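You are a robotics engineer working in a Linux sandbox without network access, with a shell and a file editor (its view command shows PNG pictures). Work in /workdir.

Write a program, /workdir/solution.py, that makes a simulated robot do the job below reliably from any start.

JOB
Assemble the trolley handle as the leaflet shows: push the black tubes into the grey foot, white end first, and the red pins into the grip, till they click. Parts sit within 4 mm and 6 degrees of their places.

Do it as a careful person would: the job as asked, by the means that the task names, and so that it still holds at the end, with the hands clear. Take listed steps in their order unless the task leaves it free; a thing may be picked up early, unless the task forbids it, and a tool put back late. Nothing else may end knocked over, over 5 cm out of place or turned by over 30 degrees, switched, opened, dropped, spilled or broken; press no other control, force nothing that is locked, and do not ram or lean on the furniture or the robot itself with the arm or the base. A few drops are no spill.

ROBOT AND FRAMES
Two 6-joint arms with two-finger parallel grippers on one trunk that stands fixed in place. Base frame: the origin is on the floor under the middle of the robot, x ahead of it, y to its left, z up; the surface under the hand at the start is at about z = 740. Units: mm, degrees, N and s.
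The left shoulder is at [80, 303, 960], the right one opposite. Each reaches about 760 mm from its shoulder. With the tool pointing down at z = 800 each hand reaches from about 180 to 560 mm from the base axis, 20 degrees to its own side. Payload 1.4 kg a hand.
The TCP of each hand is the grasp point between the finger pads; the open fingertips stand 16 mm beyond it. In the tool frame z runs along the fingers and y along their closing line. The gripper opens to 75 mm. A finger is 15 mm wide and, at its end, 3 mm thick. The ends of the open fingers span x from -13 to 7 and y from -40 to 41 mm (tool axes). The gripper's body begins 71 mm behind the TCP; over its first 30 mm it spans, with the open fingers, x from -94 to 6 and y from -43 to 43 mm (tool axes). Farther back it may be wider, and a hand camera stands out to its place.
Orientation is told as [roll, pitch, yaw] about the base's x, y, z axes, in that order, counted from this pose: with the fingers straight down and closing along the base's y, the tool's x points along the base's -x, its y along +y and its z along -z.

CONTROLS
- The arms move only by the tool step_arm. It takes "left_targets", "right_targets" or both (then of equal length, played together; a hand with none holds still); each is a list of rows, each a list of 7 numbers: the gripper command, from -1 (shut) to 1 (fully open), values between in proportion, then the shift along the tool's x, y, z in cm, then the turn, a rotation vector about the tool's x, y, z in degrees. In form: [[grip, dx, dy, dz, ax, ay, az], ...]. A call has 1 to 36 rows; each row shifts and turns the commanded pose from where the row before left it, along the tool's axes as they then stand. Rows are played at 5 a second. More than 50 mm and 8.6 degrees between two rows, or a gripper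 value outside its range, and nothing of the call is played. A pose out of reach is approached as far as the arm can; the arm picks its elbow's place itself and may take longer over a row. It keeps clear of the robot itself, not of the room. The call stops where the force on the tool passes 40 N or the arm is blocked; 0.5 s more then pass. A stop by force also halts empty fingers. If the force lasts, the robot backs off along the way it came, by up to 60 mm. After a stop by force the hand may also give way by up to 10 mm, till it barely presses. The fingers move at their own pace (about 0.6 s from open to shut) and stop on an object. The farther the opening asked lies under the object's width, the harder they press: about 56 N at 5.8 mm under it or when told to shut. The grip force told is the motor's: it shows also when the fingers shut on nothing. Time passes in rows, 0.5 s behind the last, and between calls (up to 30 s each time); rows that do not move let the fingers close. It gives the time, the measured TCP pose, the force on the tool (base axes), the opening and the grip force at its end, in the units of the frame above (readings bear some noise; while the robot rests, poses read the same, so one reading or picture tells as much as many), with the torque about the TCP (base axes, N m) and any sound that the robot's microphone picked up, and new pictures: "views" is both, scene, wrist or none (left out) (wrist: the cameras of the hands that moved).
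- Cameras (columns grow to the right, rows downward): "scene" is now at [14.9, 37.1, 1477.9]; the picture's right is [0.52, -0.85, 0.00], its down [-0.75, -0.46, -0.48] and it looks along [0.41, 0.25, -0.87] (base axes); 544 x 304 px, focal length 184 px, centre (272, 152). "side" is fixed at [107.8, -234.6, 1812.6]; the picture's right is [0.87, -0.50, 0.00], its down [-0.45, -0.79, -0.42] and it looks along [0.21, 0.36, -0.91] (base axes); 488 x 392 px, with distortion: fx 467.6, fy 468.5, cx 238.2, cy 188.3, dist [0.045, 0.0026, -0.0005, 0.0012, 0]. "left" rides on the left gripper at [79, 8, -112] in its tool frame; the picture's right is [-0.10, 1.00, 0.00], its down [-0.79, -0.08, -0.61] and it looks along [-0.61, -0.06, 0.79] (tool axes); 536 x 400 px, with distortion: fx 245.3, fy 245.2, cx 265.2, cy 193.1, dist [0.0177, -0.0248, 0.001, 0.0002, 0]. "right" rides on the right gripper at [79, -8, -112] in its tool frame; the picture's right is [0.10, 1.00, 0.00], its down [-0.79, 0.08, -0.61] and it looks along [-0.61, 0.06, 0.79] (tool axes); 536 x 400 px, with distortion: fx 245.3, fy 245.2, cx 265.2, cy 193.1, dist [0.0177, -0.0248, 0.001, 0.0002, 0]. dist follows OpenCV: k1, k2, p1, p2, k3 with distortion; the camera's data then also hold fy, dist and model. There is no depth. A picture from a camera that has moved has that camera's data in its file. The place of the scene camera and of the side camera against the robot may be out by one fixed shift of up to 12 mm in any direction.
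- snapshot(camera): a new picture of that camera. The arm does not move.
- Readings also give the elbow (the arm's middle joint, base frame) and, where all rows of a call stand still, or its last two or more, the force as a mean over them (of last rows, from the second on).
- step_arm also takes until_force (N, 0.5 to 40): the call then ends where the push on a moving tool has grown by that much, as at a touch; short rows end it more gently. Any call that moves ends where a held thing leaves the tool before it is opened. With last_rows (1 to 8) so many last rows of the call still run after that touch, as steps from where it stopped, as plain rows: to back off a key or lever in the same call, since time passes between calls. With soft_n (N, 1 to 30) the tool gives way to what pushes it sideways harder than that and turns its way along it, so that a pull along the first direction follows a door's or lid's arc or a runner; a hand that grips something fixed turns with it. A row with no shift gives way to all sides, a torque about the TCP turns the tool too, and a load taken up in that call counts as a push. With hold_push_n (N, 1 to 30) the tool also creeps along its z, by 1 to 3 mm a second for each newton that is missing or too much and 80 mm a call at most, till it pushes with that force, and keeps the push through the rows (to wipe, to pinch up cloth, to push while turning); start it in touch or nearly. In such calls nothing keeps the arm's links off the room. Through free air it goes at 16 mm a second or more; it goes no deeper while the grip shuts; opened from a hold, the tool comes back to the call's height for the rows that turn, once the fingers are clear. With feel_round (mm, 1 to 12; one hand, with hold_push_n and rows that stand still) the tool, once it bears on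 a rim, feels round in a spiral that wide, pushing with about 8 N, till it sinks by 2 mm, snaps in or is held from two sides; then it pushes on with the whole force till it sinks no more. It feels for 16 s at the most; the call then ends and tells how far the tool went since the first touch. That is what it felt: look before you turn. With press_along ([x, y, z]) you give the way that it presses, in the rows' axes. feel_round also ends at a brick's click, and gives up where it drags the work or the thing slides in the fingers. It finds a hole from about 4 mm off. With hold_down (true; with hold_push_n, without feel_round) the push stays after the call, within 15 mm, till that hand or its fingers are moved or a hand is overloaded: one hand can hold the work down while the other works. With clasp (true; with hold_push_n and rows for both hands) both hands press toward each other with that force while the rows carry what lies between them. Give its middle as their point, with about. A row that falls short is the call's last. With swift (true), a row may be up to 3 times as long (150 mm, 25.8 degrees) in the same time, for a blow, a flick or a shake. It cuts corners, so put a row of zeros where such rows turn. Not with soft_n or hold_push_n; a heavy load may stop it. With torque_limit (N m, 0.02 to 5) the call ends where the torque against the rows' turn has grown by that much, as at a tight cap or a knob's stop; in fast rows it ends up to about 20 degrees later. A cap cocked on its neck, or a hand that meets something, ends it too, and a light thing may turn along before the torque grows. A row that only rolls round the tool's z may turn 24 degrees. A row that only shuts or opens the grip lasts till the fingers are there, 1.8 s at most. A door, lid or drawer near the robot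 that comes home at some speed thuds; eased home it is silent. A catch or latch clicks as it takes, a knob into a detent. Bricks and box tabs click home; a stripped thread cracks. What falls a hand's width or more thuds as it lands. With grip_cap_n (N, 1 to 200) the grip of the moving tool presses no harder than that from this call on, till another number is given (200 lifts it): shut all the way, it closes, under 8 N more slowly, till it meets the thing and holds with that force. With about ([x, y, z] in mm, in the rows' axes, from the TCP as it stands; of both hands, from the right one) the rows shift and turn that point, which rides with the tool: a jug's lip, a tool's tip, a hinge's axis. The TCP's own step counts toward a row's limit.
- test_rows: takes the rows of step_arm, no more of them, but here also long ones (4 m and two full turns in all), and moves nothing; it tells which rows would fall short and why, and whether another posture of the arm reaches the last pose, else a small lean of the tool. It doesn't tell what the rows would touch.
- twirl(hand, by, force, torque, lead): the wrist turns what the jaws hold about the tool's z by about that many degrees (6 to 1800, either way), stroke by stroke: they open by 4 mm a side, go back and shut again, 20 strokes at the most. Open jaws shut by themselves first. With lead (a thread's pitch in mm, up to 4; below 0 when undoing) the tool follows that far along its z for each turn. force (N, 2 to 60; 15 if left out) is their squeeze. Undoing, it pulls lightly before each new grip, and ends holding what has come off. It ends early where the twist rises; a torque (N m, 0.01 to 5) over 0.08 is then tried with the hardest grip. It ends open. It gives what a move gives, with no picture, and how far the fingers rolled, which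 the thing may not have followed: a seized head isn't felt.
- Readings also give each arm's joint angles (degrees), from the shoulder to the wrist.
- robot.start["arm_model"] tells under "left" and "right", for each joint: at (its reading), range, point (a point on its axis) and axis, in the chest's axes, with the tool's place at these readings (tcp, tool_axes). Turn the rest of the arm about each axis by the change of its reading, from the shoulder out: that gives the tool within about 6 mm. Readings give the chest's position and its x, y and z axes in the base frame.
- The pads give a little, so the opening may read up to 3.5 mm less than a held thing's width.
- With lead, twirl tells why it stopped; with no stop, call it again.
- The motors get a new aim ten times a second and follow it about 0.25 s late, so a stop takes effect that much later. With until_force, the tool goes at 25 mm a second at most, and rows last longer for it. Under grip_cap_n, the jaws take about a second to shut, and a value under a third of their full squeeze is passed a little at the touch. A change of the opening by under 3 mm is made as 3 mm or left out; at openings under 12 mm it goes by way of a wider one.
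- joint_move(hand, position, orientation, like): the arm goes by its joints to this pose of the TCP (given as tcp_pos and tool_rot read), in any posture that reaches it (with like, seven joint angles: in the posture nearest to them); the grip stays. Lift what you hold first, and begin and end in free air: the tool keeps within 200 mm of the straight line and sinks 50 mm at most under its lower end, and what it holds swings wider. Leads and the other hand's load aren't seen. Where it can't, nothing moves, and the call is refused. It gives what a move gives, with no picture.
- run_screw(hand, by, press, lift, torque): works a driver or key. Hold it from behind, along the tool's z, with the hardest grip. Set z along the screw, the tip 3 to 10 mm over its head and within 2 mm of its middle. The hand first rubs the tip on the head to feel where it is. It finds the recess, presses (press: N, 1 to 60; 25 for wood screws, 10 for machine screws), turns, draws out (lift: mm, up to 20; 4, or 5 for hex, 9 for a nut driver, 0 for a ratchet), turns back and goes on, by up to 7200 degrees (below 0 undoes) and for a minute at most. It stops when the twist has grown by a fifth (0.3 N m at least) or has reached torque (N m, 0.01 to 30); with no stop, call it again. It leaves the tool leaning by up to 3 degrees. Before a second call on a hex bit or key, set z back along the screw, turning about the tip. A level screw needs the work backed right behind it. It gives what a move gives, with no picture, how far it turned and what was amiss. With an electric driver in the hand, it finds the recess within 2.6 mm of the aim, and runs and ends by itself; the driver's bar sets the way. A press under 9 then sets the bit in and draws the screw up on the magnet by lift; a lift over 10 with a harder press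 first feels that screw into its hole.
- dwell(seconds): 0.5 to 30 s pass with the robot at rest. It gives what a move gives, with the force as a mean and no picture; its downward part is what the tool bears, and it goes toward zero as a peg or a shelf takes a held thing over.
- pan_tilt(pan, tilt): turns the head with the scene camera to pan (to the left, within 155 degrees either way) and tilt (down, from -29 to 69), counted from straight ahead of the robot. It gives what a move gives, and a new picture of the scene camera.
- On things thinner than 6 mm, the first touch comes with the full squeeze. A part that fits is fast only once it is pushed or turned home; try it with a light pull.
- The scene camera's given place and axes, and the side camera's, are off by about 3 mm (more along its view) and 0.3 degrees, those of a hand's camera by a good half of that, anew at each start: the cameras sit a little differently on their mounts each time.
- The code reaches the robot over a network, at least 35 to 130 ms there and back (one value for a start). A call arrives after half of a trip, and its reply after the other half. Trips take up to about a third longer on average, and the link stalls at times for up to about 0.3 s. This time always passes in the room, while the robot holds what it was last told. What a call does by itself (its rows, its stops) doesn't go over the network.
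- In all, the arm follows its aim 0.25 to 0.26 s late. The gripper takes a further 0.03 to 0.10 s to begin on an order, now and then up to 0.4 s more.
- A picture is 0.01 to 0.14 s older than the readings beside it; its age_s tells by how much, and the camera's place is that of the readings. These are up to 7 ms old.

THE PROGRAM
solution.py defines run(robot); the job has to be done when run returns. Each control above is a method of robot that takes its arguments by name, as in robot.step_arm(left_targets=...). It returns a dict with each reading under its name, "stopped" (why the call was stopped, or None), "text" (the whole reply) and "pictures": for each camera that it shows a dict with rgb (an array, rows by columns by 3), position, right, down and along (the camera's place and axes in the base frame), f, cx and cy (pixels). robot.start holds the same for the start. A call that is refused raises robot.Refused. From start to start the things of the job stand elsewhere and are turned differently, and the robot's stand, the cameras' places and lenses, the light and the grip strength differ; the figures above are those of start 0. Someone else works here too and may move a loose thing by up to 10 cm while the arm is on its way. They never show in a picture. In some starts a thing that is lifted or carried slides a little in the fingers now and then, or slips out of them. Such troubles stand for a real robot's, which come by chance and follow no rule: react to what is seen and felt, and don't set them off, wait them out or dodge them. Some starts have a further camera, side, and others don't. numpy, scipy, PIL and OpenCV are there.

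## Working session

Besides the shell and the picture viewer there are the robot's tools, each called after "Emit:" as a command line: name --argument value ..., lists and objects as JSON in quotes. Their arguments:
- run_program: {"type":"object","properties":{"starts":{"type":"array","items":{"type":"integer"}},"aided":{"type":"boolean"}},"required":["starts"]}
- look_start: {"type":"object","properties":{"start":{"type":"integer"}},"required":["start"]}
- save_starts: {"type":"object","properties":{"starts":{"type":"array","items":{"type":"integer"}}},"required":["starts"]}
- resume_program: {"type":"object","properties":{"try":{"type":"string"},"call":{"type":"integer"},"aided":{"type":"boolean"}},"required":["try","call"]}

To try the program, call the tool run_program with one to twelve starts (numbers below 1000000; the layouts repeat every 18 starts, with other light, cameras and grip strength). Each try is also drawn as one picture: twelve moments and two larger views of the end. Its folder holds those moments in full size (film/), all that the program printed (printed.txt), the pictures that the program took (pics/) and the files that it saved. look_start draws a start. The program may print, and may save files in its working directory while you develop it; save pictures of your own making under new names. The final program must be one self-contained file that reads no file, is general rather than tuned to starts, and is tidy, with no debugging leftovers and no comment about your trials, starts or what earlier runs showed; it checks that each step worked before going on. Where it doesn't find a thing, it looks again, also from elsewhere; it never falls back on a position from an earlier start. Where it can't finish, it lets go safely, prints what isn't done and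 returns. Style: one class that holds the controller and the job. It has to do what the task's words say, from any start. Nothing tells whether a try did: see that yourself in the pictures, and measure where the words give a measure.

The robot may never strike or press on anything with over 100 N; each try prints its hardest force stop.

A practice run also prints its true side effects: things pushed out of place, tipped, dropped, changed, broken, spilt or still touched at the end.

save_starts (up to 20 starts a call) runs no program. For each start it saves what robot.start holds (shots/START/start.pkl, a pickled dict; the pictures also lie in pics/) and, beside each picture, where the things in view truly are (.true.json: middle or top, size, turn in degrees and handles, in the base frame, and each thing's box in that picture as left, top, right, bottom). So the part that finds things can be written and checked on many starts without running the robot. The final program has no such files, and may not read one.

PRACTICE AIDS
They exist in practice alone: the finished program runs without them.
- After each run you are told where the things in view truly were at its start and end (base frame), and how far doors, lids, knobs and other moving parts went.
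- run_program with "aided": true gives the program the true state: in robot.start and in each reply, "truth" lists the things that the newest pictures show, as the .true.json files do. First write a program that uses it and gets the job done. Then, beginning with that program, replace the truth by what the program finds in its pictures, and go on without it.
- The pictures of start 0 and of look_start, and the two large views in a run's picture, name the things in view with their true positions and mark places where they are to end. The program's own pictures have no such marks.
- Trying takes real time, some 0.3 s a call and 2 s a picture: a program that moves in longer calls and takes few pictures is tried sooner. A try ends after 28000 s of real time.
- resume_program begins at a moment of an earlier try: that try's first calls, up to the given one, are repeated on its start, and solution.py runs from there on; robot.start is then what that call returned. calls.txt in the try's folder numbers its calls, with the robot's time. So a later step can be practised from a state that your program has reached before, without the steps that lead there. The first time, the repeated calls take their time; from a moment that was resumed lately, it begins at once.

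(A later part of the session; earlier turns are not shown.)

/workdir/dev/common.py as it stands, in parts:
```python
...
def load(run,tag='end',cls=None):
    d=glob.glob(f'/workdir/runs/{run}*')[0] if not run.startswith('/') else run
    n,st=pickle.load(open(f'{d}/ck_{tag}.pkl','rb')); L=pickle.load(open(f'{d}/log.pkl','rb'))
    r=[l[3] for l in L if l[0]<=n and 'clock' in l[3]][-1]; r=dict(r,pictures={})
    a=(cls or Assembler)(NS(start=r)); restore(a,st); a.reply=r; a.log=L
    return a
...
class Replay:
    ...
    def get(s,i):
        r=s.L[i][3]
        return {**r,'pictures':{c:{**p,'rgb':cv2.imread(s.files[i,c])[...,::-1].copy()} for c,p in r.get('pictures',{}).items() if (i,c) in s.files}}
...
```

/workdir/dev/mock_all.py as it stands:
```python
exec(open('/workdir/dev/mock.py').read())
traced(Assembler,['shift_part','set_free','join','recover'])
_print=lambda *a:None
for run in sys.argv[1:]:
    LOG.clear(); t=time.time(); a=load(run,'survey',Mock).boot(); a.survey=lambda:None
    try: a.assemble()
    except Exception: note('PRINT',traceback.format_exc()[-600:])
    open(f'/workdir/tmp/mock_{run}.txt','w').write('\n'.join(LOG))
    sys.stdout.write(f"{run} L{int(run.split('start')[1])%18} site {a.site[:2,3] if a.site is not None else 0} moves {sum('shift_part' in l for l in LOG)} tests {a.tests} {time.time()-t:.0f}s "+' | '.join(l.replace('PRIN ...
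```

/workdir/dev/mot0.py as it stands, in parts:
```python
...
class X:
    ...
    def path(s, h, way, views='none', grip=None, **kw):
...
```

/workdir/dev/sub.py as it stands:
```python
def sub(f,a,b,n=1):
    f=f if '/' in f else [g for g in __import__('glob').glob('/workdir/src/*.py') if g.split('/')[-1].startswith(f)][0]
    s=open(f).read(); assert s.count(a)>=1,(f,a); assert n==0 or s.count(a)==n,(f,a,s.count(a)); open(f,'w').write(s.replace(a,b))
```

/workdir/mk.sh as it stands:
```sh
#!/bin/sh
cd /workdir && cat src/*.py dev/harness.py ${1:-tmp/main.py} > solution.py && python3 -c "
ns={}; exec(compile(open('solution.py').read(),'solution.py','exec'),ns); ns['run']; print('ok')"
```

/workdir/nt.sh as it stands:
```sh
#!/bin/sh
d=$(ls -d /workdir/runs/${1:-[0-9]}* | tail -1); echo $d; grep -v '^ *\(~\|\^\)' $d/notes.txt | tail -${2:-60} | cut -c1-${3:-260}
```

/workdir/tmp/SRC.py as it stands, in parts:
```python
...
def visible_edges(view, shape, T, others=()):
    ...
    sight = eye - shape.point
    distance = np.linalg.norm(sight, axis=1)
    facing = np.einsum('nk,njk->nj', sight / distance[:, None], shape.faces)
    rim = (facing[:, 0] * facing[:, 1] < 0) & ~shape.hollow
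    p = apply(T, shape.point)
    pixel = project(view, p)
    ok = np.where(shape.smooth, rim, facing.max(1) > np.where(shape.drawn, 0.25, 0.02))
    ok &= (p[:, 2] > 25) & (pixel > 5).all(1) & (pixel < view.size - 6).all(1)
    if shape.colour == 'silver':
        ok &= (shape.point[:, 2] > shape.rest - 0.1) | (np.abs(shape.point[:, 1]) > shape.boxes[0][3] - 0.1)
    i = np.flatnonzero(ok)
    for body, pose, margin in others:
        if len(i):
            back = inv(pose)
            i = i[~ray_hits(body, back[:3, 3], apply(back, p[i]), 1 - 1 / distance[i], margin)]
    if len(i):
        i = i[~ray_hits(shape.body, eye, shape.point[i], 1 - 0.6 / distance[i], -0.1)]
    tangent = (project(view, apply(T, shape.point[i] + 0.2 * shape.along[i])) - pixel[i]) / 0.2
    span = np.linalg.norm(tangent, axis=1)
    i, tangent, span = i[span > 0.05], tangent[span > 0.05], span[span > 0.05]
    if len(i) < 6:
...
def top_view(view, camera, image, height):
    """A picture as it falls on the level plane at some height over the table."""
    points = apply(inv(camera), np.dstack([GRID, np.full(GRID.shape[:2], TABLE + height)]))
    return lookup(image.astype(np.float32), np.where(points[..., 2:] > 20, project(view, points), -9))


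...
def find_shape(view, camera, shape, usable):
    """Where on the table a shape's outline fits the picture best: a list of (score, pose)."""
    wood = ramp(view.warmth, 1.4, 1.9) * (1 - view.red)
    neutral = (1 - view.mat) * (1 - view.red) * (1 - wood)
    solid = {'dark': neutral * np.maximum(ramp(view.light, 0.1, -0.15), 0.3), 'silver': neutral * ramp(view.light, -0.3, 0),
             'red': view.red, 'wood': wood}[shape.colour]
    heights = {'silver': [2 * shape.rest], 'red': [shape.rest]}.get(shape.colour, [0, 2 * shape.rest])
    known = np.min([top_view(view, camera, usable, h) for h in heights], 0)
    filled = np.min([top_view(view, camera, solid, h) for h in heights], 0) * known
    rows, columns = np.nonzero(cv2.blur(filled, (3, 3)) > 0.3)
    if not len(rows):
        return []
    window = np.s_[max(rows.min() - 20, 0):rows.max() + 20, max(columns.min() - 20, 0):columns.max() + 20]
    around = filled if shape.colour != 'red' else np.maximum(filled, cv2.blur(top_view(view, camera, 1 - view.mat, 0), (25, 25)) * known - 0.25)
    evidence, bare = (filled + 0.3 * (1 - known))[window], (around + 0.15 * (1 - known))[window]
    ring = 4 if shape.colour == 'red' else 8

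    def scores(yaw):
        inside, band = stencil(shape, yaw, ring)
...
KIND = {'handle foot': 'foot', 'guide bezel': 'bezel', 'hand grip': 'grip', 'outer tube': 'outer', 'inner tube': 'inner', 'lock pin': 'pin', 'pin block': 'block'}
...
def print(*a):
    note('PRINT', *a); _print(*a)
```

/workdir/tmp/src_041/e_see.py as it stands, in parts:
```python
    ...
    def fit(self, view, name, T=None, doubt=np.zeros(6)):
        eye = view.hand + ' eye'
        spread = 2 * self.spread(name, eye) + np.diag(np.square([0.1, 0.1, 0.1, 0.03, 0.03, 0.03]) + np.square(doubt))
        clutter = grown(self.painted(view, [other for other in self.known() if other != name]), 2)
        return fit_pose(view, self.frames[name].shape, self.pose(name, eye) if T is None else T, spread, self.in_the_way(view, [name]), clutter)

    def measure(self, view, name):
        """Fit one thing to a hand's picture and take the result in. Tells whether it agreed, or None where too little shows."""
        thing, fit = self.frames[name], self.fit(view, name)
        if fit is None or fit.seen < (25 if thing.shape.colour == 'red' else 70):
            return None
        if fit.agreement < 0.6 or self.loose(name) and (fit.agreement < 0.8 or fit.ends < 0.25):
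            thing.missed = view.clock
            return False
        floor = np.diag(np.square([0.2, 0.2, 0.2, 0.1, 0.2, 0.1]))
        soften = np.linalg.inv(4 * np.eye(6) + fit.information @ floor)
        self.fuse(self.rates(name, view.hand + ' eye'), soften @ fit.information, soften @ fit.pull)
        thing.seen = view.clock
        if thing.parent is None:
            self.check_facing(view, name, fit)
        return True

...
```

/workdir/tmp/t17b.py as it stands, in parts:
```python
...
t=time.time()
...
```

```bash
cd /workdir && python3 - <<'E'
import sys,pickle; sys.path.insert(0,'dev')
o=pickle.load(open('tmp/s1.pkl','rb'))+pickle.load(open('tmp/s2.pkl','rb'))
print(sorted((round(r[8]+r[9],2),r[0],r[1],r[2]) for r in o if r[4])[:6])
from sub import sub
sub('e_' if 'def measure' in open('src/e_see.py').read() else 'd_',"(fit.agreement < 0.8 or fit.ends < 0.25)","(fit.agreement < 0.8 or fit.ends < max(0.25, 1 - fit.support))")
sub('c_','''    rows, columns = np.nonzero(cv2.blur(filled, (3, 3)) > 0.3)
''','''    if shape.colour == 'silver':
        covered = (top_view(view, camera, 1 - view.mat, heights[0]) * known > 0.5).astype(np.uint8)
        filled *= 1 - cv2.morphologyEx(covered, cv2.MORPH_OPEN, cv2.getStructuringElement(cv2.MORPH_ELLIPSE, (33, 33)))
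    rows, columns = np.nonzero(cv2.blur(filled, (3, 3)) > 0.3)
''')
E
cat dev/scene_check.py; timeout 500 python3 dev/scene_check.py runs/042_* runs/040_start1[0-3]* runs/038_start11[0-4] 2>&1 | cut -c1-220
```

```text
[(np.float64(0.87), '042_start100', 18, 'inner 2'), (np.float64(1.11), '038_start108', 33, 'block'), (np.float64(1.14), '042_start28', 39, 'outer 2'), (np.float64(1.15), '042_start28', 39, 'outer 2'), (np.float64(1.19), '042_start28', 39, 'inner 2'), (np.float64(1.2), '040_start125', 21, 'outer 2')]
exec(open('/workdir/dev/common.py').read())
# first scene view of each run, read with the present source
for d in sys.argv[1:]:
    R=Replay(d.split('/')[-1]); i=next(i for i,l in enumerate(R.L) if l[1]=='pan_tilt')
    a=Assembler(NS(start=R.start)); r=R.get(i)
    for h in HANDS: a.command[h]=read_pose(r,h)
    a.take(r); a.read_scene(THINGS)
    tr=all_truth([l[3] for l in R.L[:45]]); print(d[5:],int(d.split('start')[1])%18,compare(a,tr)[18:],len(a.fixtures))
042_start100 10 .1 | fo? 2.7/2 ou? 1.2/-1 be? 6.8/1 in? 0.7/-0 gr? 1.5/2 pi? 2.5/-5 pi? 3.5/-8 bl? 4.0/-0 missing ['outer 2', 'inner 2'] 2
042_start123 15 .2 | fo? 2.8/-0 ou? 3.5/0 ou? 3.1/-1 be? 4.9/-2 in? 0.7/1 in? 1.8/-0 gr? 1.2/1 pi? 4.0/-1 pi? 3.6/-8 bl? 4.9/-0 missing  2
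042_start125 17 3 | fo? 0.8/-2 ou? 2.1/-1 ou? 3.4/0 be? 0.9/0 in? 1.3/-1 in? 4.9/1 gr? 5.0/-2 pi? 0.6/-1 pi? 1.1/-5 missing ['block'] 1
042_start143 17  | fo? 1.8/2 ou? 0.4/-2 ou? 2.4/-0 be? 0.4/-0 in? 1.0/1 in? 5.1/0 gr? 2.1/2 pi? 1.8/-1 pi? 0.5/-5 missing ['block'] 1
042_start154 10 | fo? 1.0/-2 ou? 2.5/-0 be? 3.0/-3 in? 0.9/0 gr? 1.4/-2 pi? 1.5/-5 pi? 2.1/7 bl? 2.9/0 missing ['outer 2', 'inner 2'] 2
042_start23 5 .1 | fo? 2.0/-2 ou? 0.4/-1 ou? 1.3/-0 be? 0.3/-1 in? 0.7/-0 in? 1.5/1 gr? 1.9/-0 pi? 2.7/4 pi? 0.2/5 bl? 0.8/-0 missing  2
042_start25 7 1 | fo? 4.8/0 ou? 2.4/1 be? 5.7/2 in? 2.0/1 gr? 2.1/1 pi? 2.8/-4 pi? 1.9/3 bl? 4.6/0 missing ['outer 2', 'inner 2'] 2
042_start28 10 0.0 | fo? 1.3/-2 ou? 3.0/-0 be? 6.2/1 in? 1.4/0 gr? 1.0/2 pi? 1.9/-5 pi? 1.7/7 bl? 5.0/0 missing ['outer 2', 'inner 2'] 2
042_start33 15 3 | fo? 3.0/0 ou? 2.4/-0 ou? 2.3/1 be? 7.7/-2 in? 2.0/1 in? 0.5/0 gr? 0.8/1 pi? 4.0/7 pi? 4.1/-1 bl? 5.9/0 missing  2
042_start35 17 0 | fo? 0.1/-2 ou? 1.5/-1 ou? 2.9/0 be? 1.3/0 in? 0.7/2 in? 4.5/1 gr? 5.1/2 pi? 1.9/-1 pi? 2.6/-5 missing ['block'] 1
042_start46 10 .1 | fo? 1.7/-2 ou? 2.1/-1 be? 5.3/1 in? 0.8/-0 gr? 1.9/-2 pi? 1.7/-5 pi? 2.6/7 bl? 3.1/-0 missing ['outer 2', 'inner 2'] 3
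042_start53 17 0 | fo? 1.6/-2 ou? 2.4/-1 ou? 2.3/0 be? 3.1/0 in? 2.2/2 in? 6.4/1 gr? 3.3/2 pi? 0.7/-5 pi? 2.3/-1 missing ['block'] 1
040_start100 10 0 | fo? 4.0/2 ou? 0.8/-0 be? 6.1/1 in? 1.5/0 gr? 1.3/2 pi? 3.2/-5 pi? 4.0/-8 bl? 4.7/0 missing ['outer 2', 'inner 2'] 2
040_start105 15 .0 | fo? 0.9/-0 ou? 3.5/0 ou? 3.0/-1 be? 2.9/-2 in? 1.0/1 in? 1.6/-0 gr? 1.3/1 pi? 3.2/-8 pi? 3.1/-1 bl? 4.5/-0 missing  2
040_start107 17 2 | fo? 1.5/-2 ou? 2.5/-1 ou? 2.0/0 be? 5.4/0 in? 4.0/2 in? 7.6/1 gr? 2.4/2 pi? 5.0/-1 pi? 2.2/10 missing ['block'] 1
040_start115 7 -0.3 | fo? 1.8/-0 ou? 2.4/1 be? 3.1/2 in? 2.2/0 gr? 0.5/1 pi? 3.0/11 pi? 2.1/3 bl? 3.8/-0 missing ['outer 2', 'inner 2'] 2
040_start123 15 .2 | fo? 2.7/-0 ou? 3.2/0 ou? 3.1/-1 be? 4.5/-2 in? 0.7/1 in? 1.8/-0 gr? 0.9/1 pi? 3.9/-8 pi? 4.2/-1 bl? 5.2/-0 missing  2
040_start125 17 4 | fo? 1.7/-2 ou? 1.4/-1 ou? 2.5/0 be? 1.3/0 in? 2.3/-1 in? 8.9/1 gr? 6.0/-2 pi? 1.5/-1 pi? 1.5/-5 missing ['block'] 1
040_start136 10 .1 | fo? 2.4/-2 ou? 0.9/-1 be? 8.9/1 in? 0.9/-0 gr? 1.5/-2 pi? 2.8/-5 pi? 3.8/7 bl? 4.3/-0 missing ['outer 2', 'inner 2'] 2
038_start110 2 5 | fo? 0.4/-2 ou? 1.0/-0 ou? 1.5/-2 be? 2.1/0 in? 1.5/-1 in? 0.3/-0 gr? 1.3/0 pi? 1.9/-9 pi? 0.7/-6 bl? 1.1/0 missing  2
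038_start111 3 .1 | fo? 1.8/1 ou? 2.5/-1 ou? 3.4/1 be? 1.8/-1 in? 0.9/1 in? 4.1/-1 gr? 5.8/-2 pi? 4.2/4 pi? 2.0/8 bl? 3.5/-0 missing  2
038_start112 4 .0 | fo? 5.0/-0 ou? 1.9/0 ou? 5.3/1 be? 5.4/1 in? 0.9/0 in? 3.1/0 gr? 4.5/-0 pi? 4.8/-2 pi? 4.1/-5 bl? 4.2/-0 missing  2
038_start113 5 .5 | fo? 2.8/2 ou? 1.0/-0 ou? 1.0/-1 be? 3.7/-1 in? 0.9/-0 in? 1.0/1 gr? 5.0/-0 pi? 1.8/4 pi? 2.0/5 bl? 3.2/-0 missing  3
038_start114 6 1 | fo? 2.7/-1 ou? 1.8/-1 ou? 4.5/2 be? 3.7/0 in? 0.4/0 in? 3.4/1 gr? 1.7/0 pi? 2.9/4 pi? 3.2/-2 bl? 2.9/0 missing  2
```

```bash
cd /workdir && (timeout 500 python3 dev/mock_all.py 042_start154 042_start28 042_start46 > tmp/o1.txt 2>&1 &); timeout 500 python3 dev/mock_all.py 042_start125 042_start35 040_start136 042_start25 > tmp/o2.txt 2>&1; sleep 20; cat tmp/o1.txt tmp/o2.txt | cut -c1-500; ./mk.sh
```

```text
042_start154 L10 site [405. 105.] moves 7 tests 307 56s dragged outer 2 [180.7 251.4 749. ] [280.1 318.6 749. ] | dragged inner 2 [170.7  -6.8 746.5] [236.8  93.3 746.5] | The handle is assembled.
042_start125 L17 site [435.  15.] moves 7 tests 125 14s dragged bezel [787.9 154.4 753. ] [669.4 173.6 753. ] | The handle is assembled.
042_start35 L17 site [420.   0.] moves 8 tests 109 13s dragged bezel [783.1 156.8 753. ] [664.5 175.5 753. ] | The handle is assembled.
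040_start136 L10 site [390. 330.] moves 6 tests 268 33s dragged outer 2 [190.5 259.5 749. ] [256.1 360.  749. ] | dragged inner 2 [181.8  -9.1 746.5] [244.7  93.1 746.5] | The handle is assembled.
042_start25 L7 site [420. 315.] moves 7 tests 158 18s The handle is assembled.
ok
```

```bash
cd /workdir && sleep 60; cat tmp/o1.txt | cut -c1-500; ps aux | grep mock_all | head -3
```

```text
042_start154 L10 site [405. 105.] moves 7 tests 307 56s dragged outer 2 [180.7 251.4 749. ] [280.1 318.6 749. ] | dragged inner 2 [170.7  -6.8 746.5] [236.8  93.3 746.5] | The handle is assembled.
042_start28 L10 site [390. 150.] moves 9 tests 624 75s dragged outer 2 [195.4 256.5 749. ] [294.4 270.6 749. ] | dragged inner 2 [187.6 -11.6 746.5] [248.6  91.7 746.5] | The handle is assembled.
042_start46 L10 site [390. 315.] moves 5 tests 261 33s dragged outer 2 [190.5 255.  749. ] [253.4 357.2 749. ] | dragged inner 2 [182.  -13.4 746.5] [244.3  89.2 746.5] | The handle is assembled.
agent    13401  0.0  0.0   4320  2596 ?        S    03:21   0:00 grep mock_all
```

Emit:
run_program --starts '[100,180,181,182,183,184,186,188,189,191,192,193]' --aided true

```text
start 100: the program ran to its end; ended at 944 s after 752 calls; force stops 0; side effects: none; picture: runs/043_start100/film.png
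truly, at the start (base frame, mm): handle foot middle [379.0, 319.0, 753.0], turned 10.0 degrees; guide bezel middle [391.0, 522.0, 753.0], turned 19.0 degrees; inner tube middle [304.0, 19.0, 747.0], turned -5.0 degrees; inner tube middle [176.0, -14.0, 747.0], turned 2.0 degrees; hand grip middle [437.0, -21.0, 753.0], turned 20.0 degrees; outer tube middle [183.0, 254.0, 749.0], turned -9.0 degrees; outer tube middle [255.0, 330.0, 749.0], turned 3.0 degrees; lock pin middle [459.0, -223.0, 748.0], turned -142.0 degrees; lock pin middle [233.0, -139.0, 748.0], turned -55.0 degrees; pin block middle [228.0, -265.0, 750.0], turned -90.0 degrees; leaflet middle [657.0, 147.0, 873.0], turned -79.0 degrees
truly, at the end (base frame, mm): handle foot middle [385.0, 329.0, 753.0], turned 2.0 degrees; guide bezel middle [392.0, 111.0, 753.0], turned 2.0 degrees; inner tube middle [528.0, -257.0, 747.0], turned -15.0 degrees; inner tube middle [311.0, -20.0, 761.0], turned 3.0 degrees; hand grip middle [361.0, -372.0, 753.0], turned -90.0 degrees; outer tube middle [453.0, 224.0, 753.0], turned 2.0 degrees; outer tube middle [323.0, 220.0, 753.0], turned 2.0 degrees; lock pin middle [459.0, -223.0, 748.0], turned -142.0 degrees; lock pin middle [233.0, -139.0, 748.0], turned -55.0 degrees; pin block middle [228.0, -265.0, 750.0], turned -90.0 degrees; leaflet middle [657.0, 147.0, 873.0], turned -79.0 degrees
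Trouble: the outer 2 has moved
Trouble: out of reach
Trouble: stopped in row 5 (left hand): the held thing left the tool; the commanded pose is now the measured one
Trouble: stopped in row 10 (right hand): the held thing left the tool; the commanded pose is now the measured one
Trouble: the inner 2 is not where it was
Trouble: the inner 2 is not where it was
Trouble: the inner 2 is not where it was
Trouble: the inner 2 is not where it was
Trouble: the inner 2 is not where it was
Trouble: the inner 2 is not where it was
Trouble: the inner 2 is not where it was
Trouble: the inner 2 is not where it was
Trouble: the inner 2 is not where it was
EXC Trouble('gave up') drive:2085 > body:2127 > must:2116

start 180: the program ran to its end; ended at 1243 s after 765 calls; force stops 0; side effects: none; picture: runs/043_start180/film.png
truly, at the start (base frame, mm): handle foot middle [447.0, 342.0, 753.0], turned -30.0 degrees; guide bezel middle [420.0, 470.0, 753.0], turned -15.0 degrees; inner tube middle [224.0, -28.0, 747.0], turned 4.0 degrees; inner tube middle [300.0, -51.0, 747.0], turned -4.0 degrees; hand grip middle [427.0, 50.0, 753.0], turned 79.0 degrees; outer tube middle [232.0, 252.0, 749.0], turned -1.0 degrees; outer tube middle [289.0, 264.0, 749.0], turned 4.0 degrees; lock pin middle [417.0, -194.0, 748.0], turned -60.0 degrees; lock pin middle [506.0, -32.0, 748.0], turned -4.0 degrees; pin block middle [278.0, -315.0, 750.0], turned -90.0 degrees; leaflet middle [702.0, 114.0, 873.0], turned -91.0 degrees
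truly, at the end (base frame, mm): handle foot middle [418.0, 258.0, 753.0], turned 5.0 degrees; guide bezel middle [438.0, 41.0, 753.0], turned 5.0 degrees; inner tube middle [495.0, 127.0, 753.0], turned 5.0 degrees; inner tube middle [366.0, 115.0, 753.0], turned 5.0 degrees; hand grip middle [444.0, -24.0, 753.0], turned -85.0 degrees; outer tube middle [493.0, 157.0, 753.0], turned 5.0 degrees; outer tube middle [363.0, 145.0, 753.0], turned 5.0 degrees; lock pin middle [377.0, -5.0, 760.0], turned 84.0 degrees; lock pin middle [506.0, 7.0, 759.0], turned -108.0 degrees; pin block middle [278.0, -315.0, 750.0], turned -90.0 degrees
Trouble: stopped in row 7 (left hand): the held thing left the tool; the commanded pose is now the measured one
Trouble: stopped in row 6 (right hand): the held thing left the tool; the commanded pose is now the measured one
Trouble: stopped in row 7 (right hand): the held thing left the tool; the commanded pose is now the measured one
DONE

start 181: the program ran to its end; ended at 1154 s after 760 calls; force stops 0; side effects: none; picture: runs/043_start181/film.png
truly, at the start (base frame, mm): handle foot middle [491.0, 398.0, 753.0], turned -16.0 degrees; guide bezel middle [458.0, 533.0, 753.0], turned -6.0 degrees; inner tube middle [297.0, -14.0, 747.0], turned 9.0 degrees; inner tube middle [354.0, -50.0, 747.0], turned 0.0 degrees; hand grip middle [476.0, 44.0, 753.0], turned -93.0 degrees; outer tube middle [288.0, 354.0, 749.0], turned 8.0 degrees; outer tube middle [354.0, 338.0, 749.0], turned 3.0 degrees; lock pin middle [531.0, -208.0, 748.0], turned -173.0 degrees; lock pin middle [412.0, -120.0, 748.0], turned 177.0 degrees; pin block middle [328.0, -265.0, 750.0], turned -90.0 degrees
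truly, at the end (base frame, mm): handle foot middle [446.0, 303.0, 753.0], turned -8.0 degrees; guide bezel middle [415.0, 87.0, 753.0], turned -8.0 degrees; inner tube middle [363.0, 176.0, 753.0], turned -8.0 degrees; inner tube middle [491.0, 158.0, 753.0], turned -8.0 degrees; hand grip middle [406.0, 22.0, 753.0], turned -98.0 degrees; outer tube middle [366.0, 206.0, 753.0], turned -8.0 degrees; outer tube middle [495.0, 187.0, 753.0], turned -8.0 degrees; lock pin middle [474.0, 38.0, 759.0], turned -91.0 degrees; lock pin middle [346.0, 57.0, 759.0], turned 119.0 degrees; pin block middle [328.0, -265.0, 750.0], turned -90.0 degrees
DONE

start 182: the program ran to its end; ended at 1191 s after 690 calls; force stops 0; side effects: none; picture: runs/043_start182/film.png
truly, at the start (base frame, mm): handle foot middle [543.0, 220.0, 753.0], turned 22.0 degrees; guide bezel middle [651.0, 332.0, 753.0], turned 16.0 degrees; inner tube middle [343.0, -202.0, 747.0], turned 4.0 degrees; inner tube middle [511.0, -90.0, 747.0], turned -2.0 degrees; hand grip middle [594.0, -425.0, 753.0], turned 122.0 degrees; outer tube middle [320.0, 194.0, 749.0], turned -2.0 degrees; outer tube middle [409.0, 244.0, 749.0], turned 2.0 degrees; lock pin middle [571.0, -194.0, 748.0], turned -114.0 degrees; lock pin middle [452.0, -325.0, 748.0], turned 159.0 degrees; pin block middle [378.0, -415.0, 750.0], turned -90.0 degrees
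truly, at the end (base frame, mm): handle foot middle [464.0, 262.0, 753.0], turned -4.0 degrees; guide bezel middle [447.0, 42.0, 753.0], turned -4.0 degrees; inner tube middle [389.0, 130.0, 753.0], turned -4.0 degrees; inner tube middle [518.0, 120.0, 753.0], turned -4.0 degrees; hand grip middle [443.0, -21.0, 753.0], turned -95.0 degrees; outer tube middle [391.0, 160.0, 753.0], turned -4.0 degrees; outer tube middle [520.0, 150.0, 753.0], turned -4.0 degrees; lock pin middle [509.0, 0.0, 759.0], turned -75.0 degrees; lock pin middle [380.0, 10.0, 759.0], turned 134.0 degrees; pin block middle [378.0, -415.0, 750.0], turned -90.0 degrees
DONE

start 183: the program ran to its end; ended at 1265 s after 809 calls; force stops 0; side effects: none; picture: runs/043_start183/film.png
truly, at the start (base frame, mm): handle foot middle [507.0, 272.0, 753.0], turned 3.0 degrees; guide bezel middle [515.0, 407.0, 753.0], turned -31.0 degrees; inner tube middle [300.0, -167.0, 747.0], turned 6.0 degrees; inner tube middle [480.0, -142.0, 747.0], turned -14.0 degrees; hand grip middle [687.0, -431.0, 753.0], turned 56.0 degrees; outer tube middle [280.0, 231.0, 749.0], turned -6.0 degrees; outer tube middle [344.0, 164.0, 749.0], turned -2.0 degrees; lock pin middle [481.0, -322.0, 748.0], turned -113.0 degrees; lock pin middle [613.0, -303.0, 748.0], turned 116.0 degrees; pin block middle [328.0, -365.0, 750.0], turned -90.0 degrees
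truly, at the end (base frame, mm): handle foot middle [489.0, 247.0, 753.0], turned -3.0 degrees; guide bezel middle [480.0, 29.0, 753.0], turned -3.0 degrees; inner tube middle [418.0, 113.0, 753.0], turned -3.0 degrees; inner tube middle [548.0, 106.0, 753.0], turned -3.0 degrees; hand grip middle [476.0, -36.0, 753.0], turned -93.0 degrees; outer tube middle [549.0, 137.0, 753.0], turned -3.0 degrees; outer tube middle [419.0, 143.0, 753.0], turned -3.0 degrees; lock pin middle [413.0, -7.0, 760.0], turned -54.0 degrees; lock pin middle [542.0, -14.0, 759.0], turned -87.0 degrees; pin block middle [328.0, -365.0, 750.0], turned -90.0 degrees
Trouble: the pin 1 is not where it was
DONE

start 184: the program ran to its end; ended at 1204 s after 733 calls; force stops 1, the hardest at 40 N; side effects: none; picture: runs/043_start184/film.png
truly, at the start (base frame, mm): handle foot middle [569.0, 263.0, 753.0], turned 0.0 degrees; guide bezel middle [467.0, 373.0, 753.0], turned 35.0 degrees; inner tube middle [311.0, -28.0, 747.0], turned 2.0 degrees; inner tube middle [474.0, -84.0, 747.0], turned -3.0 degrees; hand grip middle [586.0, -345.0, 753.0], turned -2.0 degrees; outer tube middle [323.0, 251.0, 749.0], turned 6.0 degrees; outer tube middle [405.0, 179.0, 749.0], turned -8.0 degrees; lock pin middle [451.0, -367.0, 748.0], turned -13.0 degrees; lock pin middle [599.0, -72.0, 748.0], turned -10.0 degrees; pin block middle [378.0, -315.0, 750.0], turned -90.0 degrees
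truly, at the end (base frame, mm): handle foot middle [483.0, 269.0, 753.0], turned -5.0 degrees; guide bezel middle [465.0, 52.0, 753.0], turned -4.0 degrees; inner tube middle [407.0, 138.0, 753.0], turned -5.0 degrees; inner tube middle [536.0, 127.0, 753.0], turned -5.0 degrees; hand grip middle [460.0, -13.0, 753.0], turned -95.0 degrees; outer tube middle [409.0, 168.0, 753.0], turned -5.0 degrees; outer tube middle [539.0, 157.0, 753.0], turned -5.0 degrees; lock pin middle [397.0, 18.0, 759.0], turned 161.0 degrees; lock pin middle [526.0, 8.0, 759.0], turned -41.0 degrees; pin block middle [378.0, -315.0, 750.0], turned -90.0 degrees
Trouble: out of reach
Trouble: stopped in row 8 (right hand): the force on the tool passed its limit at 40 N (the readings are from after the stop); the commanded pose is now the measured one
DONE

start 186: the program ran to its end; ended at 1216 s after 736 calls; force stops 0; side effects: none; picture: runs/043_start186/film.png
truly, at the start (base frame, mm): handle foot middle [555.0, 182.0, 753.0], turned -3.0 degrees; guide bezel middle [596.0, 364.0, 753.0], turned -12.0 degrees; inner tube middle [344.0, -136.0, 747.0], turned 2.0 degrees; inner tube middle [403.0, -100.0, 747.0], turned -5.0 degrees; hand grip middle [533.0, -121.0, 753.0], turned 138.0 degrees; outer tube middle [331.0, 193.0, 749.0], turned -1.0 degrees; outer tube middle [387.0, 228.0, 749.0], turned 6.0 degrees; lock pin middle [481.0, -277.0, 748.0], turned -103.0 degrees; lock pin middle [341.0, -335.0, 748.0], turned 11.0 degrees; pin block middle [378.0, -415.0, 750.0], turned -90.0 degrees
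truly, at the end (base frame, mm): handle foot middle [471.0, 214.0, 753.0], turned 1.0 degrees; guide bezel middle [474.0, -5.0, 753.0], turned 0.0 degrees; inner tube middle [408.0, 76.0, 753.0], turned 1.0 degrees; inner tube middle [538.0, 77.0, 753.0], turned 1.0 degrees; hand grip middle [475.0, -70.0, 753.0], turned -89.0 degrees; outer tube middle [407.0, 106.0, 753.0], turned 1.0 degrees; outer tube middle [537.0, 108.0, 753.0], turned 1.0 degrees; lock pin middle [540.0, -43.0, 759.0], turned -56.0 degrees; lock pin middle [410.0, -45.0, 759.0], turned 124.0 degrees; pin block middle [378.0, -415.0, 750.0], turned -90.0 degrees
DONE

start 188: the program ran to its end; ended at 1203 s after 752 calls; force stops 1, the hardest at 40 N; side effects: none; picture: runs/043_start188/film.png
truly, at the start (base frame, mm): handle foot middle [500.0, 203.0, 753.0], turned 32.0 degrees; guide bezel middle [606.0, 382.0, 753.0], turned 13.0 degrees; inner tube middle [290.0, -64.0, 747.0], turned 12.0 degrees; inner tube middle [382.0, -191.0, 747.0], turned 0.0 degrees; hand grip middle [502.0, -282.0, 753.0], turned 133.0 degrees; outer tube middle [278.0, 215.0, 749.0], turned -4.0 degrees; outer tube middle [361.0, 193.0, 749.0], turned 0.0 degrees; lock pin middle [271.0, -433.0, 748.0], turned -8.0 degrees; lock pin middle [502.0, -115.0, 748.0], turned -35.0 degrees; pin block middle [328.0, -365.0, 750.0], turned -90.0 degrees
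truly, at the end (base frame, mm): handle foot middle [413.0, 291.0, 753.0], turned -4.0 degrees; guide bezel middle [399.0, 72.0, 753.0], turned -3.0 degrees; inner tube middle [340.0, 158.0, 753.0], turned -4.0 degrees; inner tube middle [469.0, 150.0, 753.0], turned -3.0 degrees; hand grip middle [396.0, 9.0, 753.0], turned -94.0 degrees; outer tube middle [342.0, 188.0, 753.0], turned -4.0 degrees; outer tube middle [471.0, 180.0, 753.0], turned -4.0 degrees; lock pin middle [332.0, 38.0, 759.0], turned -84.0 degrees; lock pin middle [462.0, 30.0, 760.0], turned -52.0 degrees; pin block middle [328.0, -365.0, 750.0], turned -90.0 degrees
Trouble: stopped in row 8 (right hand): the force on the tool passed its limit at 40 N (the readings are from after the stop); the commanded pose is now the measured one
DONE

start 189: the program ran to its end; ended at 1373 s after 851 calls; force stops 0; side effects: none; picture: runs/043_start189/film.png
truly, at the start (base frame, mm): handle foot middle [593.0, 332.0, 753.0], turned 38.0 degrees; guide bezel middle [473.0, 443.0, 753.0], turned -1.0 degrees; inner tube middle [345.0, -126.0, 747.0], turned 3.0 degrees; inner tube middle [425.0, -87.0, 747.0], turned -10.0 degrees; hand grip middle [612.0, -419.0, 753.0], turned 121.0 degrees; outer tube middle [326.0, 248.0, 749.0], turned -7.0 degrees; outer tube middle [453.0, 272.0, 749.0], turned 7.0 degrees; lock pin middle [620.0, -133.0, 748.0], turned -75.0 degrees; lock pin middle [497.0, -97.0, 748.0], turned -121.0 degrees; pin block middle [378.0, -315.0, 750.0], turned -90.0 degrees
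truly, at the end (base frame, mm): handle foot middle [461.0, 261.0, 753.0], turned -6.0 degrees; guide bezel middle [438.0, 45.0, 753.0], turned -6.0 degrees; inner tube middle [511.0, 114.0, 753.0], turned -6.0 degrees; inner tube middle [382.0, 131.0, 753.0], turned -6.0 degrees; hand grip middle [430.0, -23.0, 753.0], turned -98.0 degrees; outer tube middle [385.0, 161.0, 753.0], turned -6.0 degrees; outer tube middle [514.0, 147.0, 753.0], turned -6.0 degrees; lock pin middle [498.0, -7.0, 759.0], turned -88.0 degrees; lock pin middle [369.0, 11.0, 760.0], turned -159.0 degrees; pin block middle [378.0, -315.0, 750.0], turned -90.0 degrees
DONE

start 191: the program ran to its end; ended at 1194 s after 698 calls; force stops 0; side effects: none; picture: runs/043_start191/film.png
truly, at the start (base frame, mm): handle foot middle [480.0, 286.0, 753.0], turned -21.0 degrees; guide bezel middle [498.0, 415.0, 753.0], turned -8.0 degrees; inner tube middle [284.0, -107.0, 747.0], turned -2.0 degrees; inner tube middle [441.0, -185.0, 747.0], turned 5.0 degrees; hand grip middle [585.0, -374.0, 753.0], turned 165.0 degrees; outer tube middle [290.0, 286.0, 749.0], turned -3.0 degrees; outer tube middle [357.0, 157.0, 749.0], turned 3.0 degrees; lock pin middle [498.0, -172.0, 748.0], turned -130.0 degrees; lock pin middle [559.0, -87.0, 748.0], turned -68.0 degrees; pin block middle [328.0, -365.0, 750.0], turned -90.0 degrees
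truly, at the end (base frame, mm): handle foot middle [432.0, 219.0, 753.0], turned 1.0 degrees; guide bezel middle [434.0, -1.0, 753.0], turned 0.0 degrees; inner tube middle [369.0, 81.0, 753.0], turned 1.0 degrees; inner tube middle [498.0, 83.0, 753.0], turned 1.0 degrees; hand grip middle [436.0, -64.0, 753.0], turned -89.0 degrees; outer tube middle [368.0, 111.0, 753.0], turned 1.0 degrees; outer tube middle [498.0, 113.0, 753.0], turned 1.0 degrees; lock pin middle [370.0, -39.0, 760.0], turned -111.0 degrees; lock pin middle [500.0, -38.0, 759.0], turned -102.0 degrees; pin block middle [328.0, -365.0, 750.0], turned -90.0 degrees
Trouble: stopped in row 7 (right hand): the held thing left the tool; the commanded pose is now the measured one
DONE

start 192: the program ran to its end; ended at 1279 s after 781 calls; force stops 0; side effects: none; picture: runs/043_start192/film.png
truly, at the start (base frame, mm): handle foot middle [475.0, 341.0, 753.0], turned -6.0 degrees; guide bezel middle [573.0, 470.0, 753.0], turned -15.0 degrees; inner tube middle [298.0, -53.0, 747.0], turned 5.0 degrees; inner tube middle [444.0, -158.0, 747.0], turned -3.0 degrees; hand grip middle [608.0, -329.0, 753.0], turned 163.0 degrees; outer tube middle [310.0, 319.0, 749.0], turned 0.0 degrees; outer tube middle [445.0, 169.0, 749.0], turned -29.0 degrees; lock pin middle [306.0, -382.0, 748.0], turned 142.0 degrees; lock pin middle [545.0, -159.0, 748.0], turned 100.0 degrees; pin block middle [328.0, -315.0, 750.0], turned -90.0 degrees
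truly, at the end (base frame, mm): handle foot middle [453.0, 273.0, 753.0], turned -5.0 degrees; guide bezel middle [437.0, 56.0, 753.0], turned -5.0 degrees; inner tube middle [378.0, 142.0, 753.0], turned -4.0 degrees; inner tube middle [507.0, 131.0, 753.0], turned -4.0 degrees; hand grip middle [432.0, -9.0, 753.0], turned -95.0 degrees; outer tube middle [380.0, 171.0, 753.0], turned -5.0 degrees; outer tube middle [510.0, 161.0, 753.0], turned -5.0 degrees; lock pin middle [369.0, 22.0, 760.0], turned 136.0 degrees; lock pin middle [499.0, 11.0, 760.0], turned -91.0 degrees; pin block middle [328.0, -315.0, 750.0], turned -90.0 degrees
Trouble: no way to take the pin 2
Trouble: no way to stand the pin 2 in its hole
DONE

start 193: the program ran to its end; ended at 1230 s after 743 calls; force stops 0; side effects: none; picture: runs/043_start193/film.png
truly, at the start (base frame, mm): handle foot middle [510.0, 347.0, 753.0], turned 33.0 degrees; guide bezel middle [508.0, 532.0, 753.0], turned -24.0 degrees; inner tube middle [284.0, -31.0, 747.0], turned 3.0 degrees; inner tube middle [351.0, -61.0, 747.0], turned -9.0 degrees; hand grip middle [547.0, -85.0, 753.0], turned -79.0 degrees; outer tube middle [277.0, 335.0, 749.0], turned -1.0 degrees; outer tube middle [356.0, 329.0, 749.0], turned -15.0 degrees; lock pin middle [443.0, 8.0, 748.0], turned 64.0 degrees; lock pin middle [450.0, -252.0, 748.0], turned 175.0 degrees; pin block middle [328.0, -265.0, 750.0], turned -90.0 degrees
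truly, at the end (base frame, mm): handle foot middle [419.0, 316.0, 753.0], turned 2.0 degrees; guide bezel middle [426.0, 97.0, 753.0], turned 2.0 degrees; inner tube middle [359.0, 177.0, 753.0], turned 2.0 degrees; inner tube middle [488.0, 180.0, 753.0], turned 2.0 degrees; hand grip middle [428.0, 33.0, 753.0], turned -88.0 degrees; outer tube middle [357.0, 207.0, 753.0], turned 2.0 degrees; outer tube middle [487.0, 211.0, 753.0], turned 2.0 degrees; lock pin middle [362.0, 57.0, 759.0], turned 176.0 degrees; lock pin middle [492.0, 60.0, 759.0], turned -92.0 degrees; pin block middle [328.0, -265.0, 750.0], turned -90.0 degrees
Trouble: stopped in row 5 (right hand): the held thing left the tool; the commanded pose is now the measured one
DONE
```

```bash
cd /workdir; ls runs/043_start189; cat runs/043_start189/printed.txt | head -5; ./nt.sh 043_start100 2000 200 | sed -n '/CK 2bezel/,$p' | grep -v "true \[" | head -50
```

```text
calls.txt
ck_0outer.pkl
ck_1outer.pkl
ck_2bezel.pkl
ck_3inner.pkl
ck_4inner.pkl
ck_5grip.pkl
ck_6pin.pkl
ck_7pin.pkl
ck_end.pkl
ck_foot.pkl
ck_inspect.pkl
ck_survey.pkl
film
film.png
log.pkl
notes.txt
pics
printed.txt
solution.py
DONE
CK 2bezel call 580 t 636.5
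[580 636s] join inner 2 -65.0
[580 636s] fetch inner 2
[580 636s] set_free inner 2
[580 636s] drag inner 2
[590 670s] search
[599 686s] overview
[610 707s] grasp right inner 2
PRINT Trouble: stopped in row 10 (right hand): the held thing left the tool; the commanded pose is now the measured one
   at Trouble attempt:1985 > fit_next:2006 > join:1955 > enter:1912 > travel:1219 > follow:1130 > send:1082 > step:1104
[625 728s] recover
[625 728s] set_command right
[626 729s] set_command left
[627 730s] search
[630 736s] overview
[636 751s] join inner 2 -65.0
[636 751s] fetch inner 2
[638 753s] grasp right inner 2
PRINT Trouble: the inner 2 is not where it was
   at Trouble attempt:1985 > fit_next:2006 > join:1955 > enter:1911 > fetch:1704 > grasp:1370 > come_over:1384
[642 759s] recover
[642 759s] search
[646 767s] join inner 2 -65.0
[646 767s] fetch inner 2
[648 769s] grasp right inner 2
PRINT Trouble: the inner 2 is not where it was
   at Trouble attempt:1985 > fit_next:2006 > join:1955 > enter:1911 > fetch:1704 > grasp:1370 > come_over:1384
[652 775s] recover
[652 775s] search
[656 784s] join inner 2 -65.0
[656 784s] fetch inner 2
[658 786s] grasp right inner 2
PRINT Trouble: the inner 2 is not where it was
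   at Trouble attempt:1985 > fit_next:2006 > join:1955 > enter:1911 > fetch:1704 > grasp:1370 > come_over:1384
[666 795s] recover
[666 795s] search
[670 803s] overview
[676 819s] join inner 2 -65.0
[676 819s] fetch inner 2
[678 821s] grasp right inner 2
PRINT Trouble: the inner 2 is not where it was
   at Trouble attempt:1985 > fit_next:2006 > join:1955 > enter:1911 > fetch:1704 > grasp:1370 > come_over:1384
[682 827s] recover
[682 827s] search
[686 835s] join inner 2 -65.0
[686 835s] fetch inner 2
[688 836s] grasp right inner 2
PRINT Trouble: the inner 2 is not where it was
   at Trouble attempt:1985 > fit_next:2006 > join:1955 > enter:1911 > fetch:1704 > grasp:1370 > come_over:1384
[692 843s] recover
```

View /workdir/runs/043_start100/film.png

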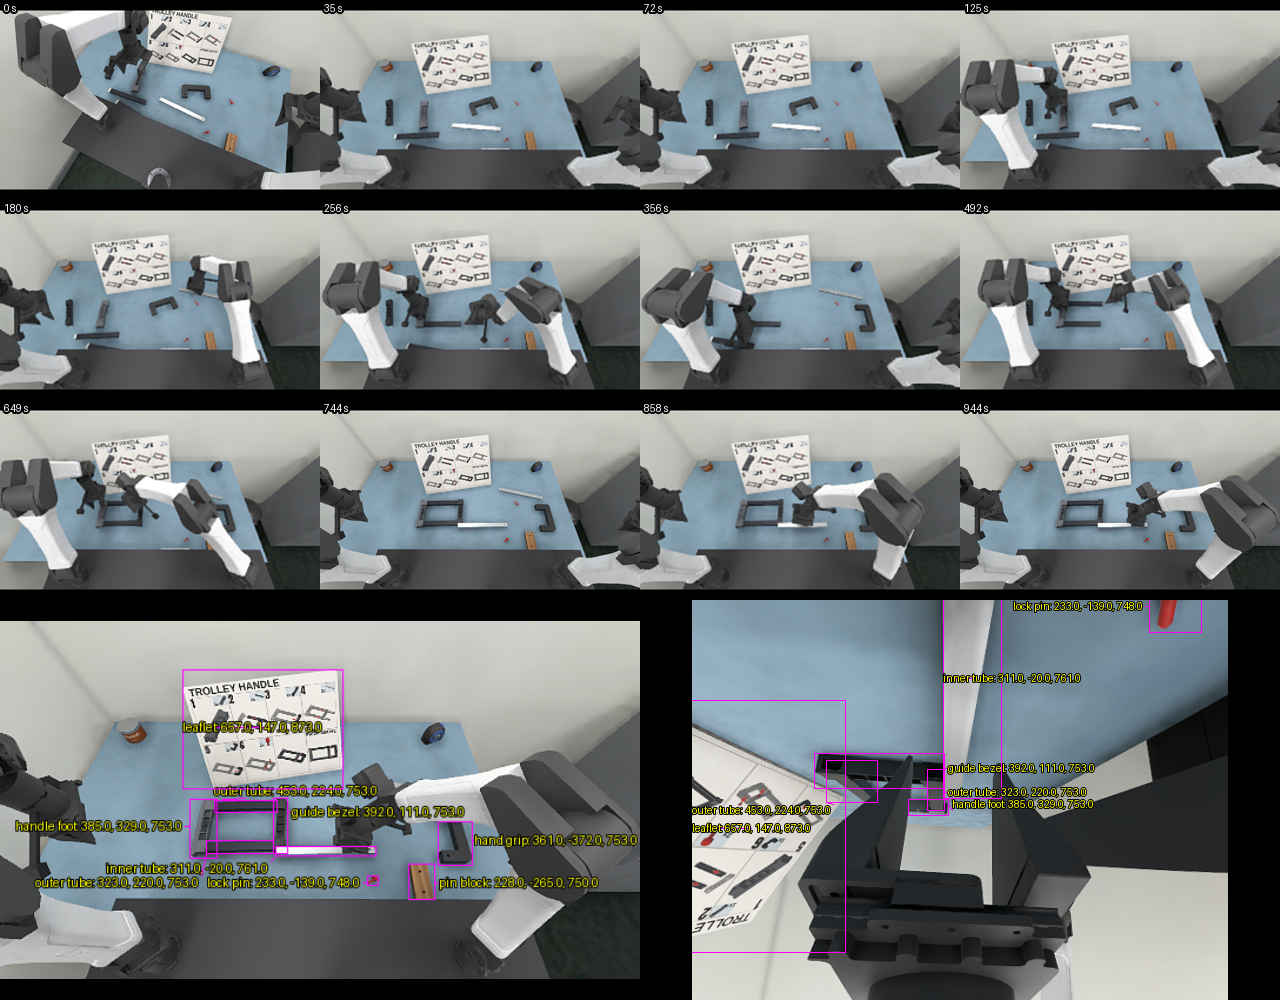

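```bash
cd /workdir && cat > tmp/t8.py <<'E'
exec(open('/workdir/dev/common.py').read())
tot=0
for d in sorted(glob.glob('runs/0[34][0-9]_*')):
    if not os.path.exists(d+'/log.pkl'): continue
    L=pickle.load(open(d+'/log.pkl','rb'))
    for i,(n,name,kw,r) in enumerate(L):
        if r.get('stopped') and 'left the tool' in r['stopped']:
            h='left' if 'left hand' in r['stopped'] else 'right'; p=np.array(r[h+'_tcp_pos']); tot+=1
            w=L[i-1][3].get(h+'_gripper_width') or [l[3] for l in L[:i] if 'clock' in l[3]][-1][h+'_gripper_width']
            tr=[t for l in L[i:i+14] for t in l[3].get('truth',[]) if t['name'] in KIND]
            want={35:'handle foot',25:None}
            odd={(t['name'],t['centre'][2],t.get('tilt')) for t in tr if np.linalg.norm(np.array(t['centre'][:2])-p[:2])<150 and t['centre'][2]>dict(foot=753,bezel=753,grip=753,outer=753,inner=753,pin=761,block=750)[KIND[t['name']]]+0.5 or (t.get('tilt') or 0)>20 and 'pin' not in t['name']}
            print(d[5:],n,h,'w',w,'z',p[2],'thud' in r['text'],odd or '')
print(tot)
E
python3 tmp/t8.py
```

```text
032_start9 442 right w 20.4 z 799.0 False {('inner tube', 747.0, 90), ('outer tube', 753.0, 90), ('inner tube', 753.0, 90), ('guide bezel', 753.0, 90), ('handle foot', 753.0, 90)}
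032_start9 619 right w 13.3 z 800.6 False {('handle foot', 753.0, 90), ('outer tube', 753.0, 90), ('inner tube', 753.0, 90), ('guide bezel', 753.0, 90)}
033_start13 278 right w 25.5 z 813.7 False {('inner tube', 747.0, 90), ('outer tube', 749.0, 90), ('handle foot', 753.0, 91), ('guide bezel', 753.0, 90), ('outer tube', 751.0, 91)}
033_start15 233 right w 25.3 z 816.7 False {('inner tube', 747.0, 90), ('outer tube', 749.0, 90), ('outer tube', 798.0, 90), ('handle foot', 753.0, 91), ('guide bezel', 753.0, 90), ('outer tube', 751.0, 91)}
038_start111 374 right w 20.2 z 806.3 False {('inner tube', 747.0, 90), ('outer tube', 753.0, 90), ('inner tube', 753.0, 90), ('guide bezel', 753.0, 90), ('handle foot', 753.0, 90)}
038_start119 276 right w 25.2 z 812.8 False {('inner tube', 747.0, 90), ('handle foot', 753.0, 91), ('guide bezel', 753.0, 90), ('outer tube', 751.0, 91), ('guide bezel', 804.0, 90)}
038_start119 490 right w 32.5 z 819.2 False {('outer tube', 753.0, 90), ('inner tube', 753.0, 90), ('hand grip', 801.0, 0), ('guide bezel', 753.0, 90), ('handle foot', 753.0, 90)}
039_start123 166 right w 30.8 z 825.3 False {('inner tube', 747.0, 90), ('handle foot', 753.0, 90), ('outer tube', 749.0, 90), ('guide bezel', 753.0, 90)}
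039_start123 389 left w 25.2 z 816.0 False {('inner tube', 747.0, 90), ('handle foot', 753.0, 91), ('guide bezel', 753.0, 90), ('outer tube', 751.0, 91), ('guide bezel', 804.0, 90)}
039_start123 795 right w 25.1 z 818.0 False {('inner tube', 747.0, 90), ('outer tube', 751.0, 91), ('handle foot', 753.0, 91), ('guide bezel', 753.0, 90)}
039_start133 384 right w 25.6 z 789.2 False {('inner tube', 747.0, 90), ('outer tube', 749.0, 90), ('handle foot', 753.0, 91), ('guide bezel', 753.0, 90), ('outer tube', 751.0, 91)}
039_start133 401 right w 25.6 z 785.9 False {('inner tube', 747.0, 90), ('outer tube', 749.0, 90), ('handle foot', 753.0, 91), ('guide bezel', 753.0, 90), ('outer tube', 751.0, 91)}
039_start133 814 right w 20.5 z 808.8 False {('inner tube', 747.0, 90), ('handle foot', 753.0, 90), ('outer tube', 753.0, 90), ('guide bezel', 753.0, 90)}
039_start136 419 left w 25.5 z 807.2 False {('inner tube', 747.0, 90), ('outer tube', 749.0, 90), ('handle foot', 753.0, 91), ('guide bezel', 753.0, 90), ('outer tube', 751.0, 91)}
040_start136 178 right w 25.5 z 831.6 False {('inner tube', 747.0, 90), ('handle foot', 753.0, 90), ('outer tube', 749.0, 90), ('guide bezel', 753.0, 90)}
040_start143 281 right w 25.4 z 829.5 False {('inner tube', 747.0, 90), ('outer tube', 749.0, 90), ('handle foot', 753.0, 91), ('guide bezel', 753.0, 90), ('outer tube', 751.0, 91)}
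042_start123 203 right w 25.4 z 834.2 False {('inner tube', 747.0, 90), ('handle foot', 753.0, 90), ('outer tube', 749.0, 90), ('guide bezel', 753.0, 90)}
042_start125 162 left w 39.3 z 817.5 False {('inner tube', 747.0, 90), ('handle foot', 753.0, 90), ('outer tube', 749.0, 90), ('guide bezel', 753.0, 90)}
042_start125 183 left w 39.1 z 823.0 False {('inner tube', 747.0, 90), ('handle foot', 753.0, 90), ('outer tube', 749.0, 90), ('guide bezel', 753.0, 90)}
042_start125 592 right w 20.2 z 817.0 False {('inner tube', 747.0, 90), ('outer tube', 753.0, 90), ('inner tube', 753.0, 90), ('guide bezel', 753.0, 90), ('inner tube', 796.0, 90), ('handle foot', 753.0, 90)}
042_start35 209 right w 25.4 z 825.6 False {('inner tube', 747.0, 90), ('handle foot', 753.0, 90), ('outer tube', 749.0, 90), ('guide bezel', 753.0, 90)}
043_start100 433 left w 25.2 z 811.1 False {('inner tube', 747.0, 90), ('outer tube', 749.0, 90), ('handle foot', 753.0, 91), ('guide bezel', 753.0, 90), ('outer tube', 751.0, 91)}
043_start100 625 right w 20.2 z 828.1 False {('inner tube', 747.0, 90), ('inner tube', 761.0, 96), ('outer tube', 753.0, 90), ('guide bezel', 753.0, 90), ('handle foot', 753.0, 90)}
043_start180 52 left w 35.2 z 810.9 False {('inner tube', 747.0, 90), ('outer tube', 749.0, 90), ('guide bezel', 753.0, 90), ('handle foot', 804.0, 90), ('handle foot', 753.0, 90)}
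043_start180 85 right w 30.8 z 814.1 False {('inner tube', 747.0, 90), ('outer tube', 749.0, 90), ('hand grip', 801.0, 0), ('guide bezel', 753.0, 90), ('handle foot', 753.0, 90)}
043_start180 299 right w 25.1 z 815.3 False {('inner tube', 747.0, 90), ('guide bezel', 803.0, 90), ('handle foot', 753.0, 91), ('guide bezel', 753.0, 90), ('outer tube', 751.0, 91)}
043_start191 417 right w 20.2 z 809.9 False {('inner tube', 747.0, 90), ('outer tube', 753.0, 90), ('inner tube', 753.0, 90), ('guide bezel', 753.0, 90), ('handle foot', 753.0, 90)}
043_start193 115 right w 25.4 z 818.0 False {('inner tube', 747.0, 90), ('handle foot', 753.0, 90), ('outer tube', 749.0, 90), ('guide bezel', 753.0, 90)}
28
```

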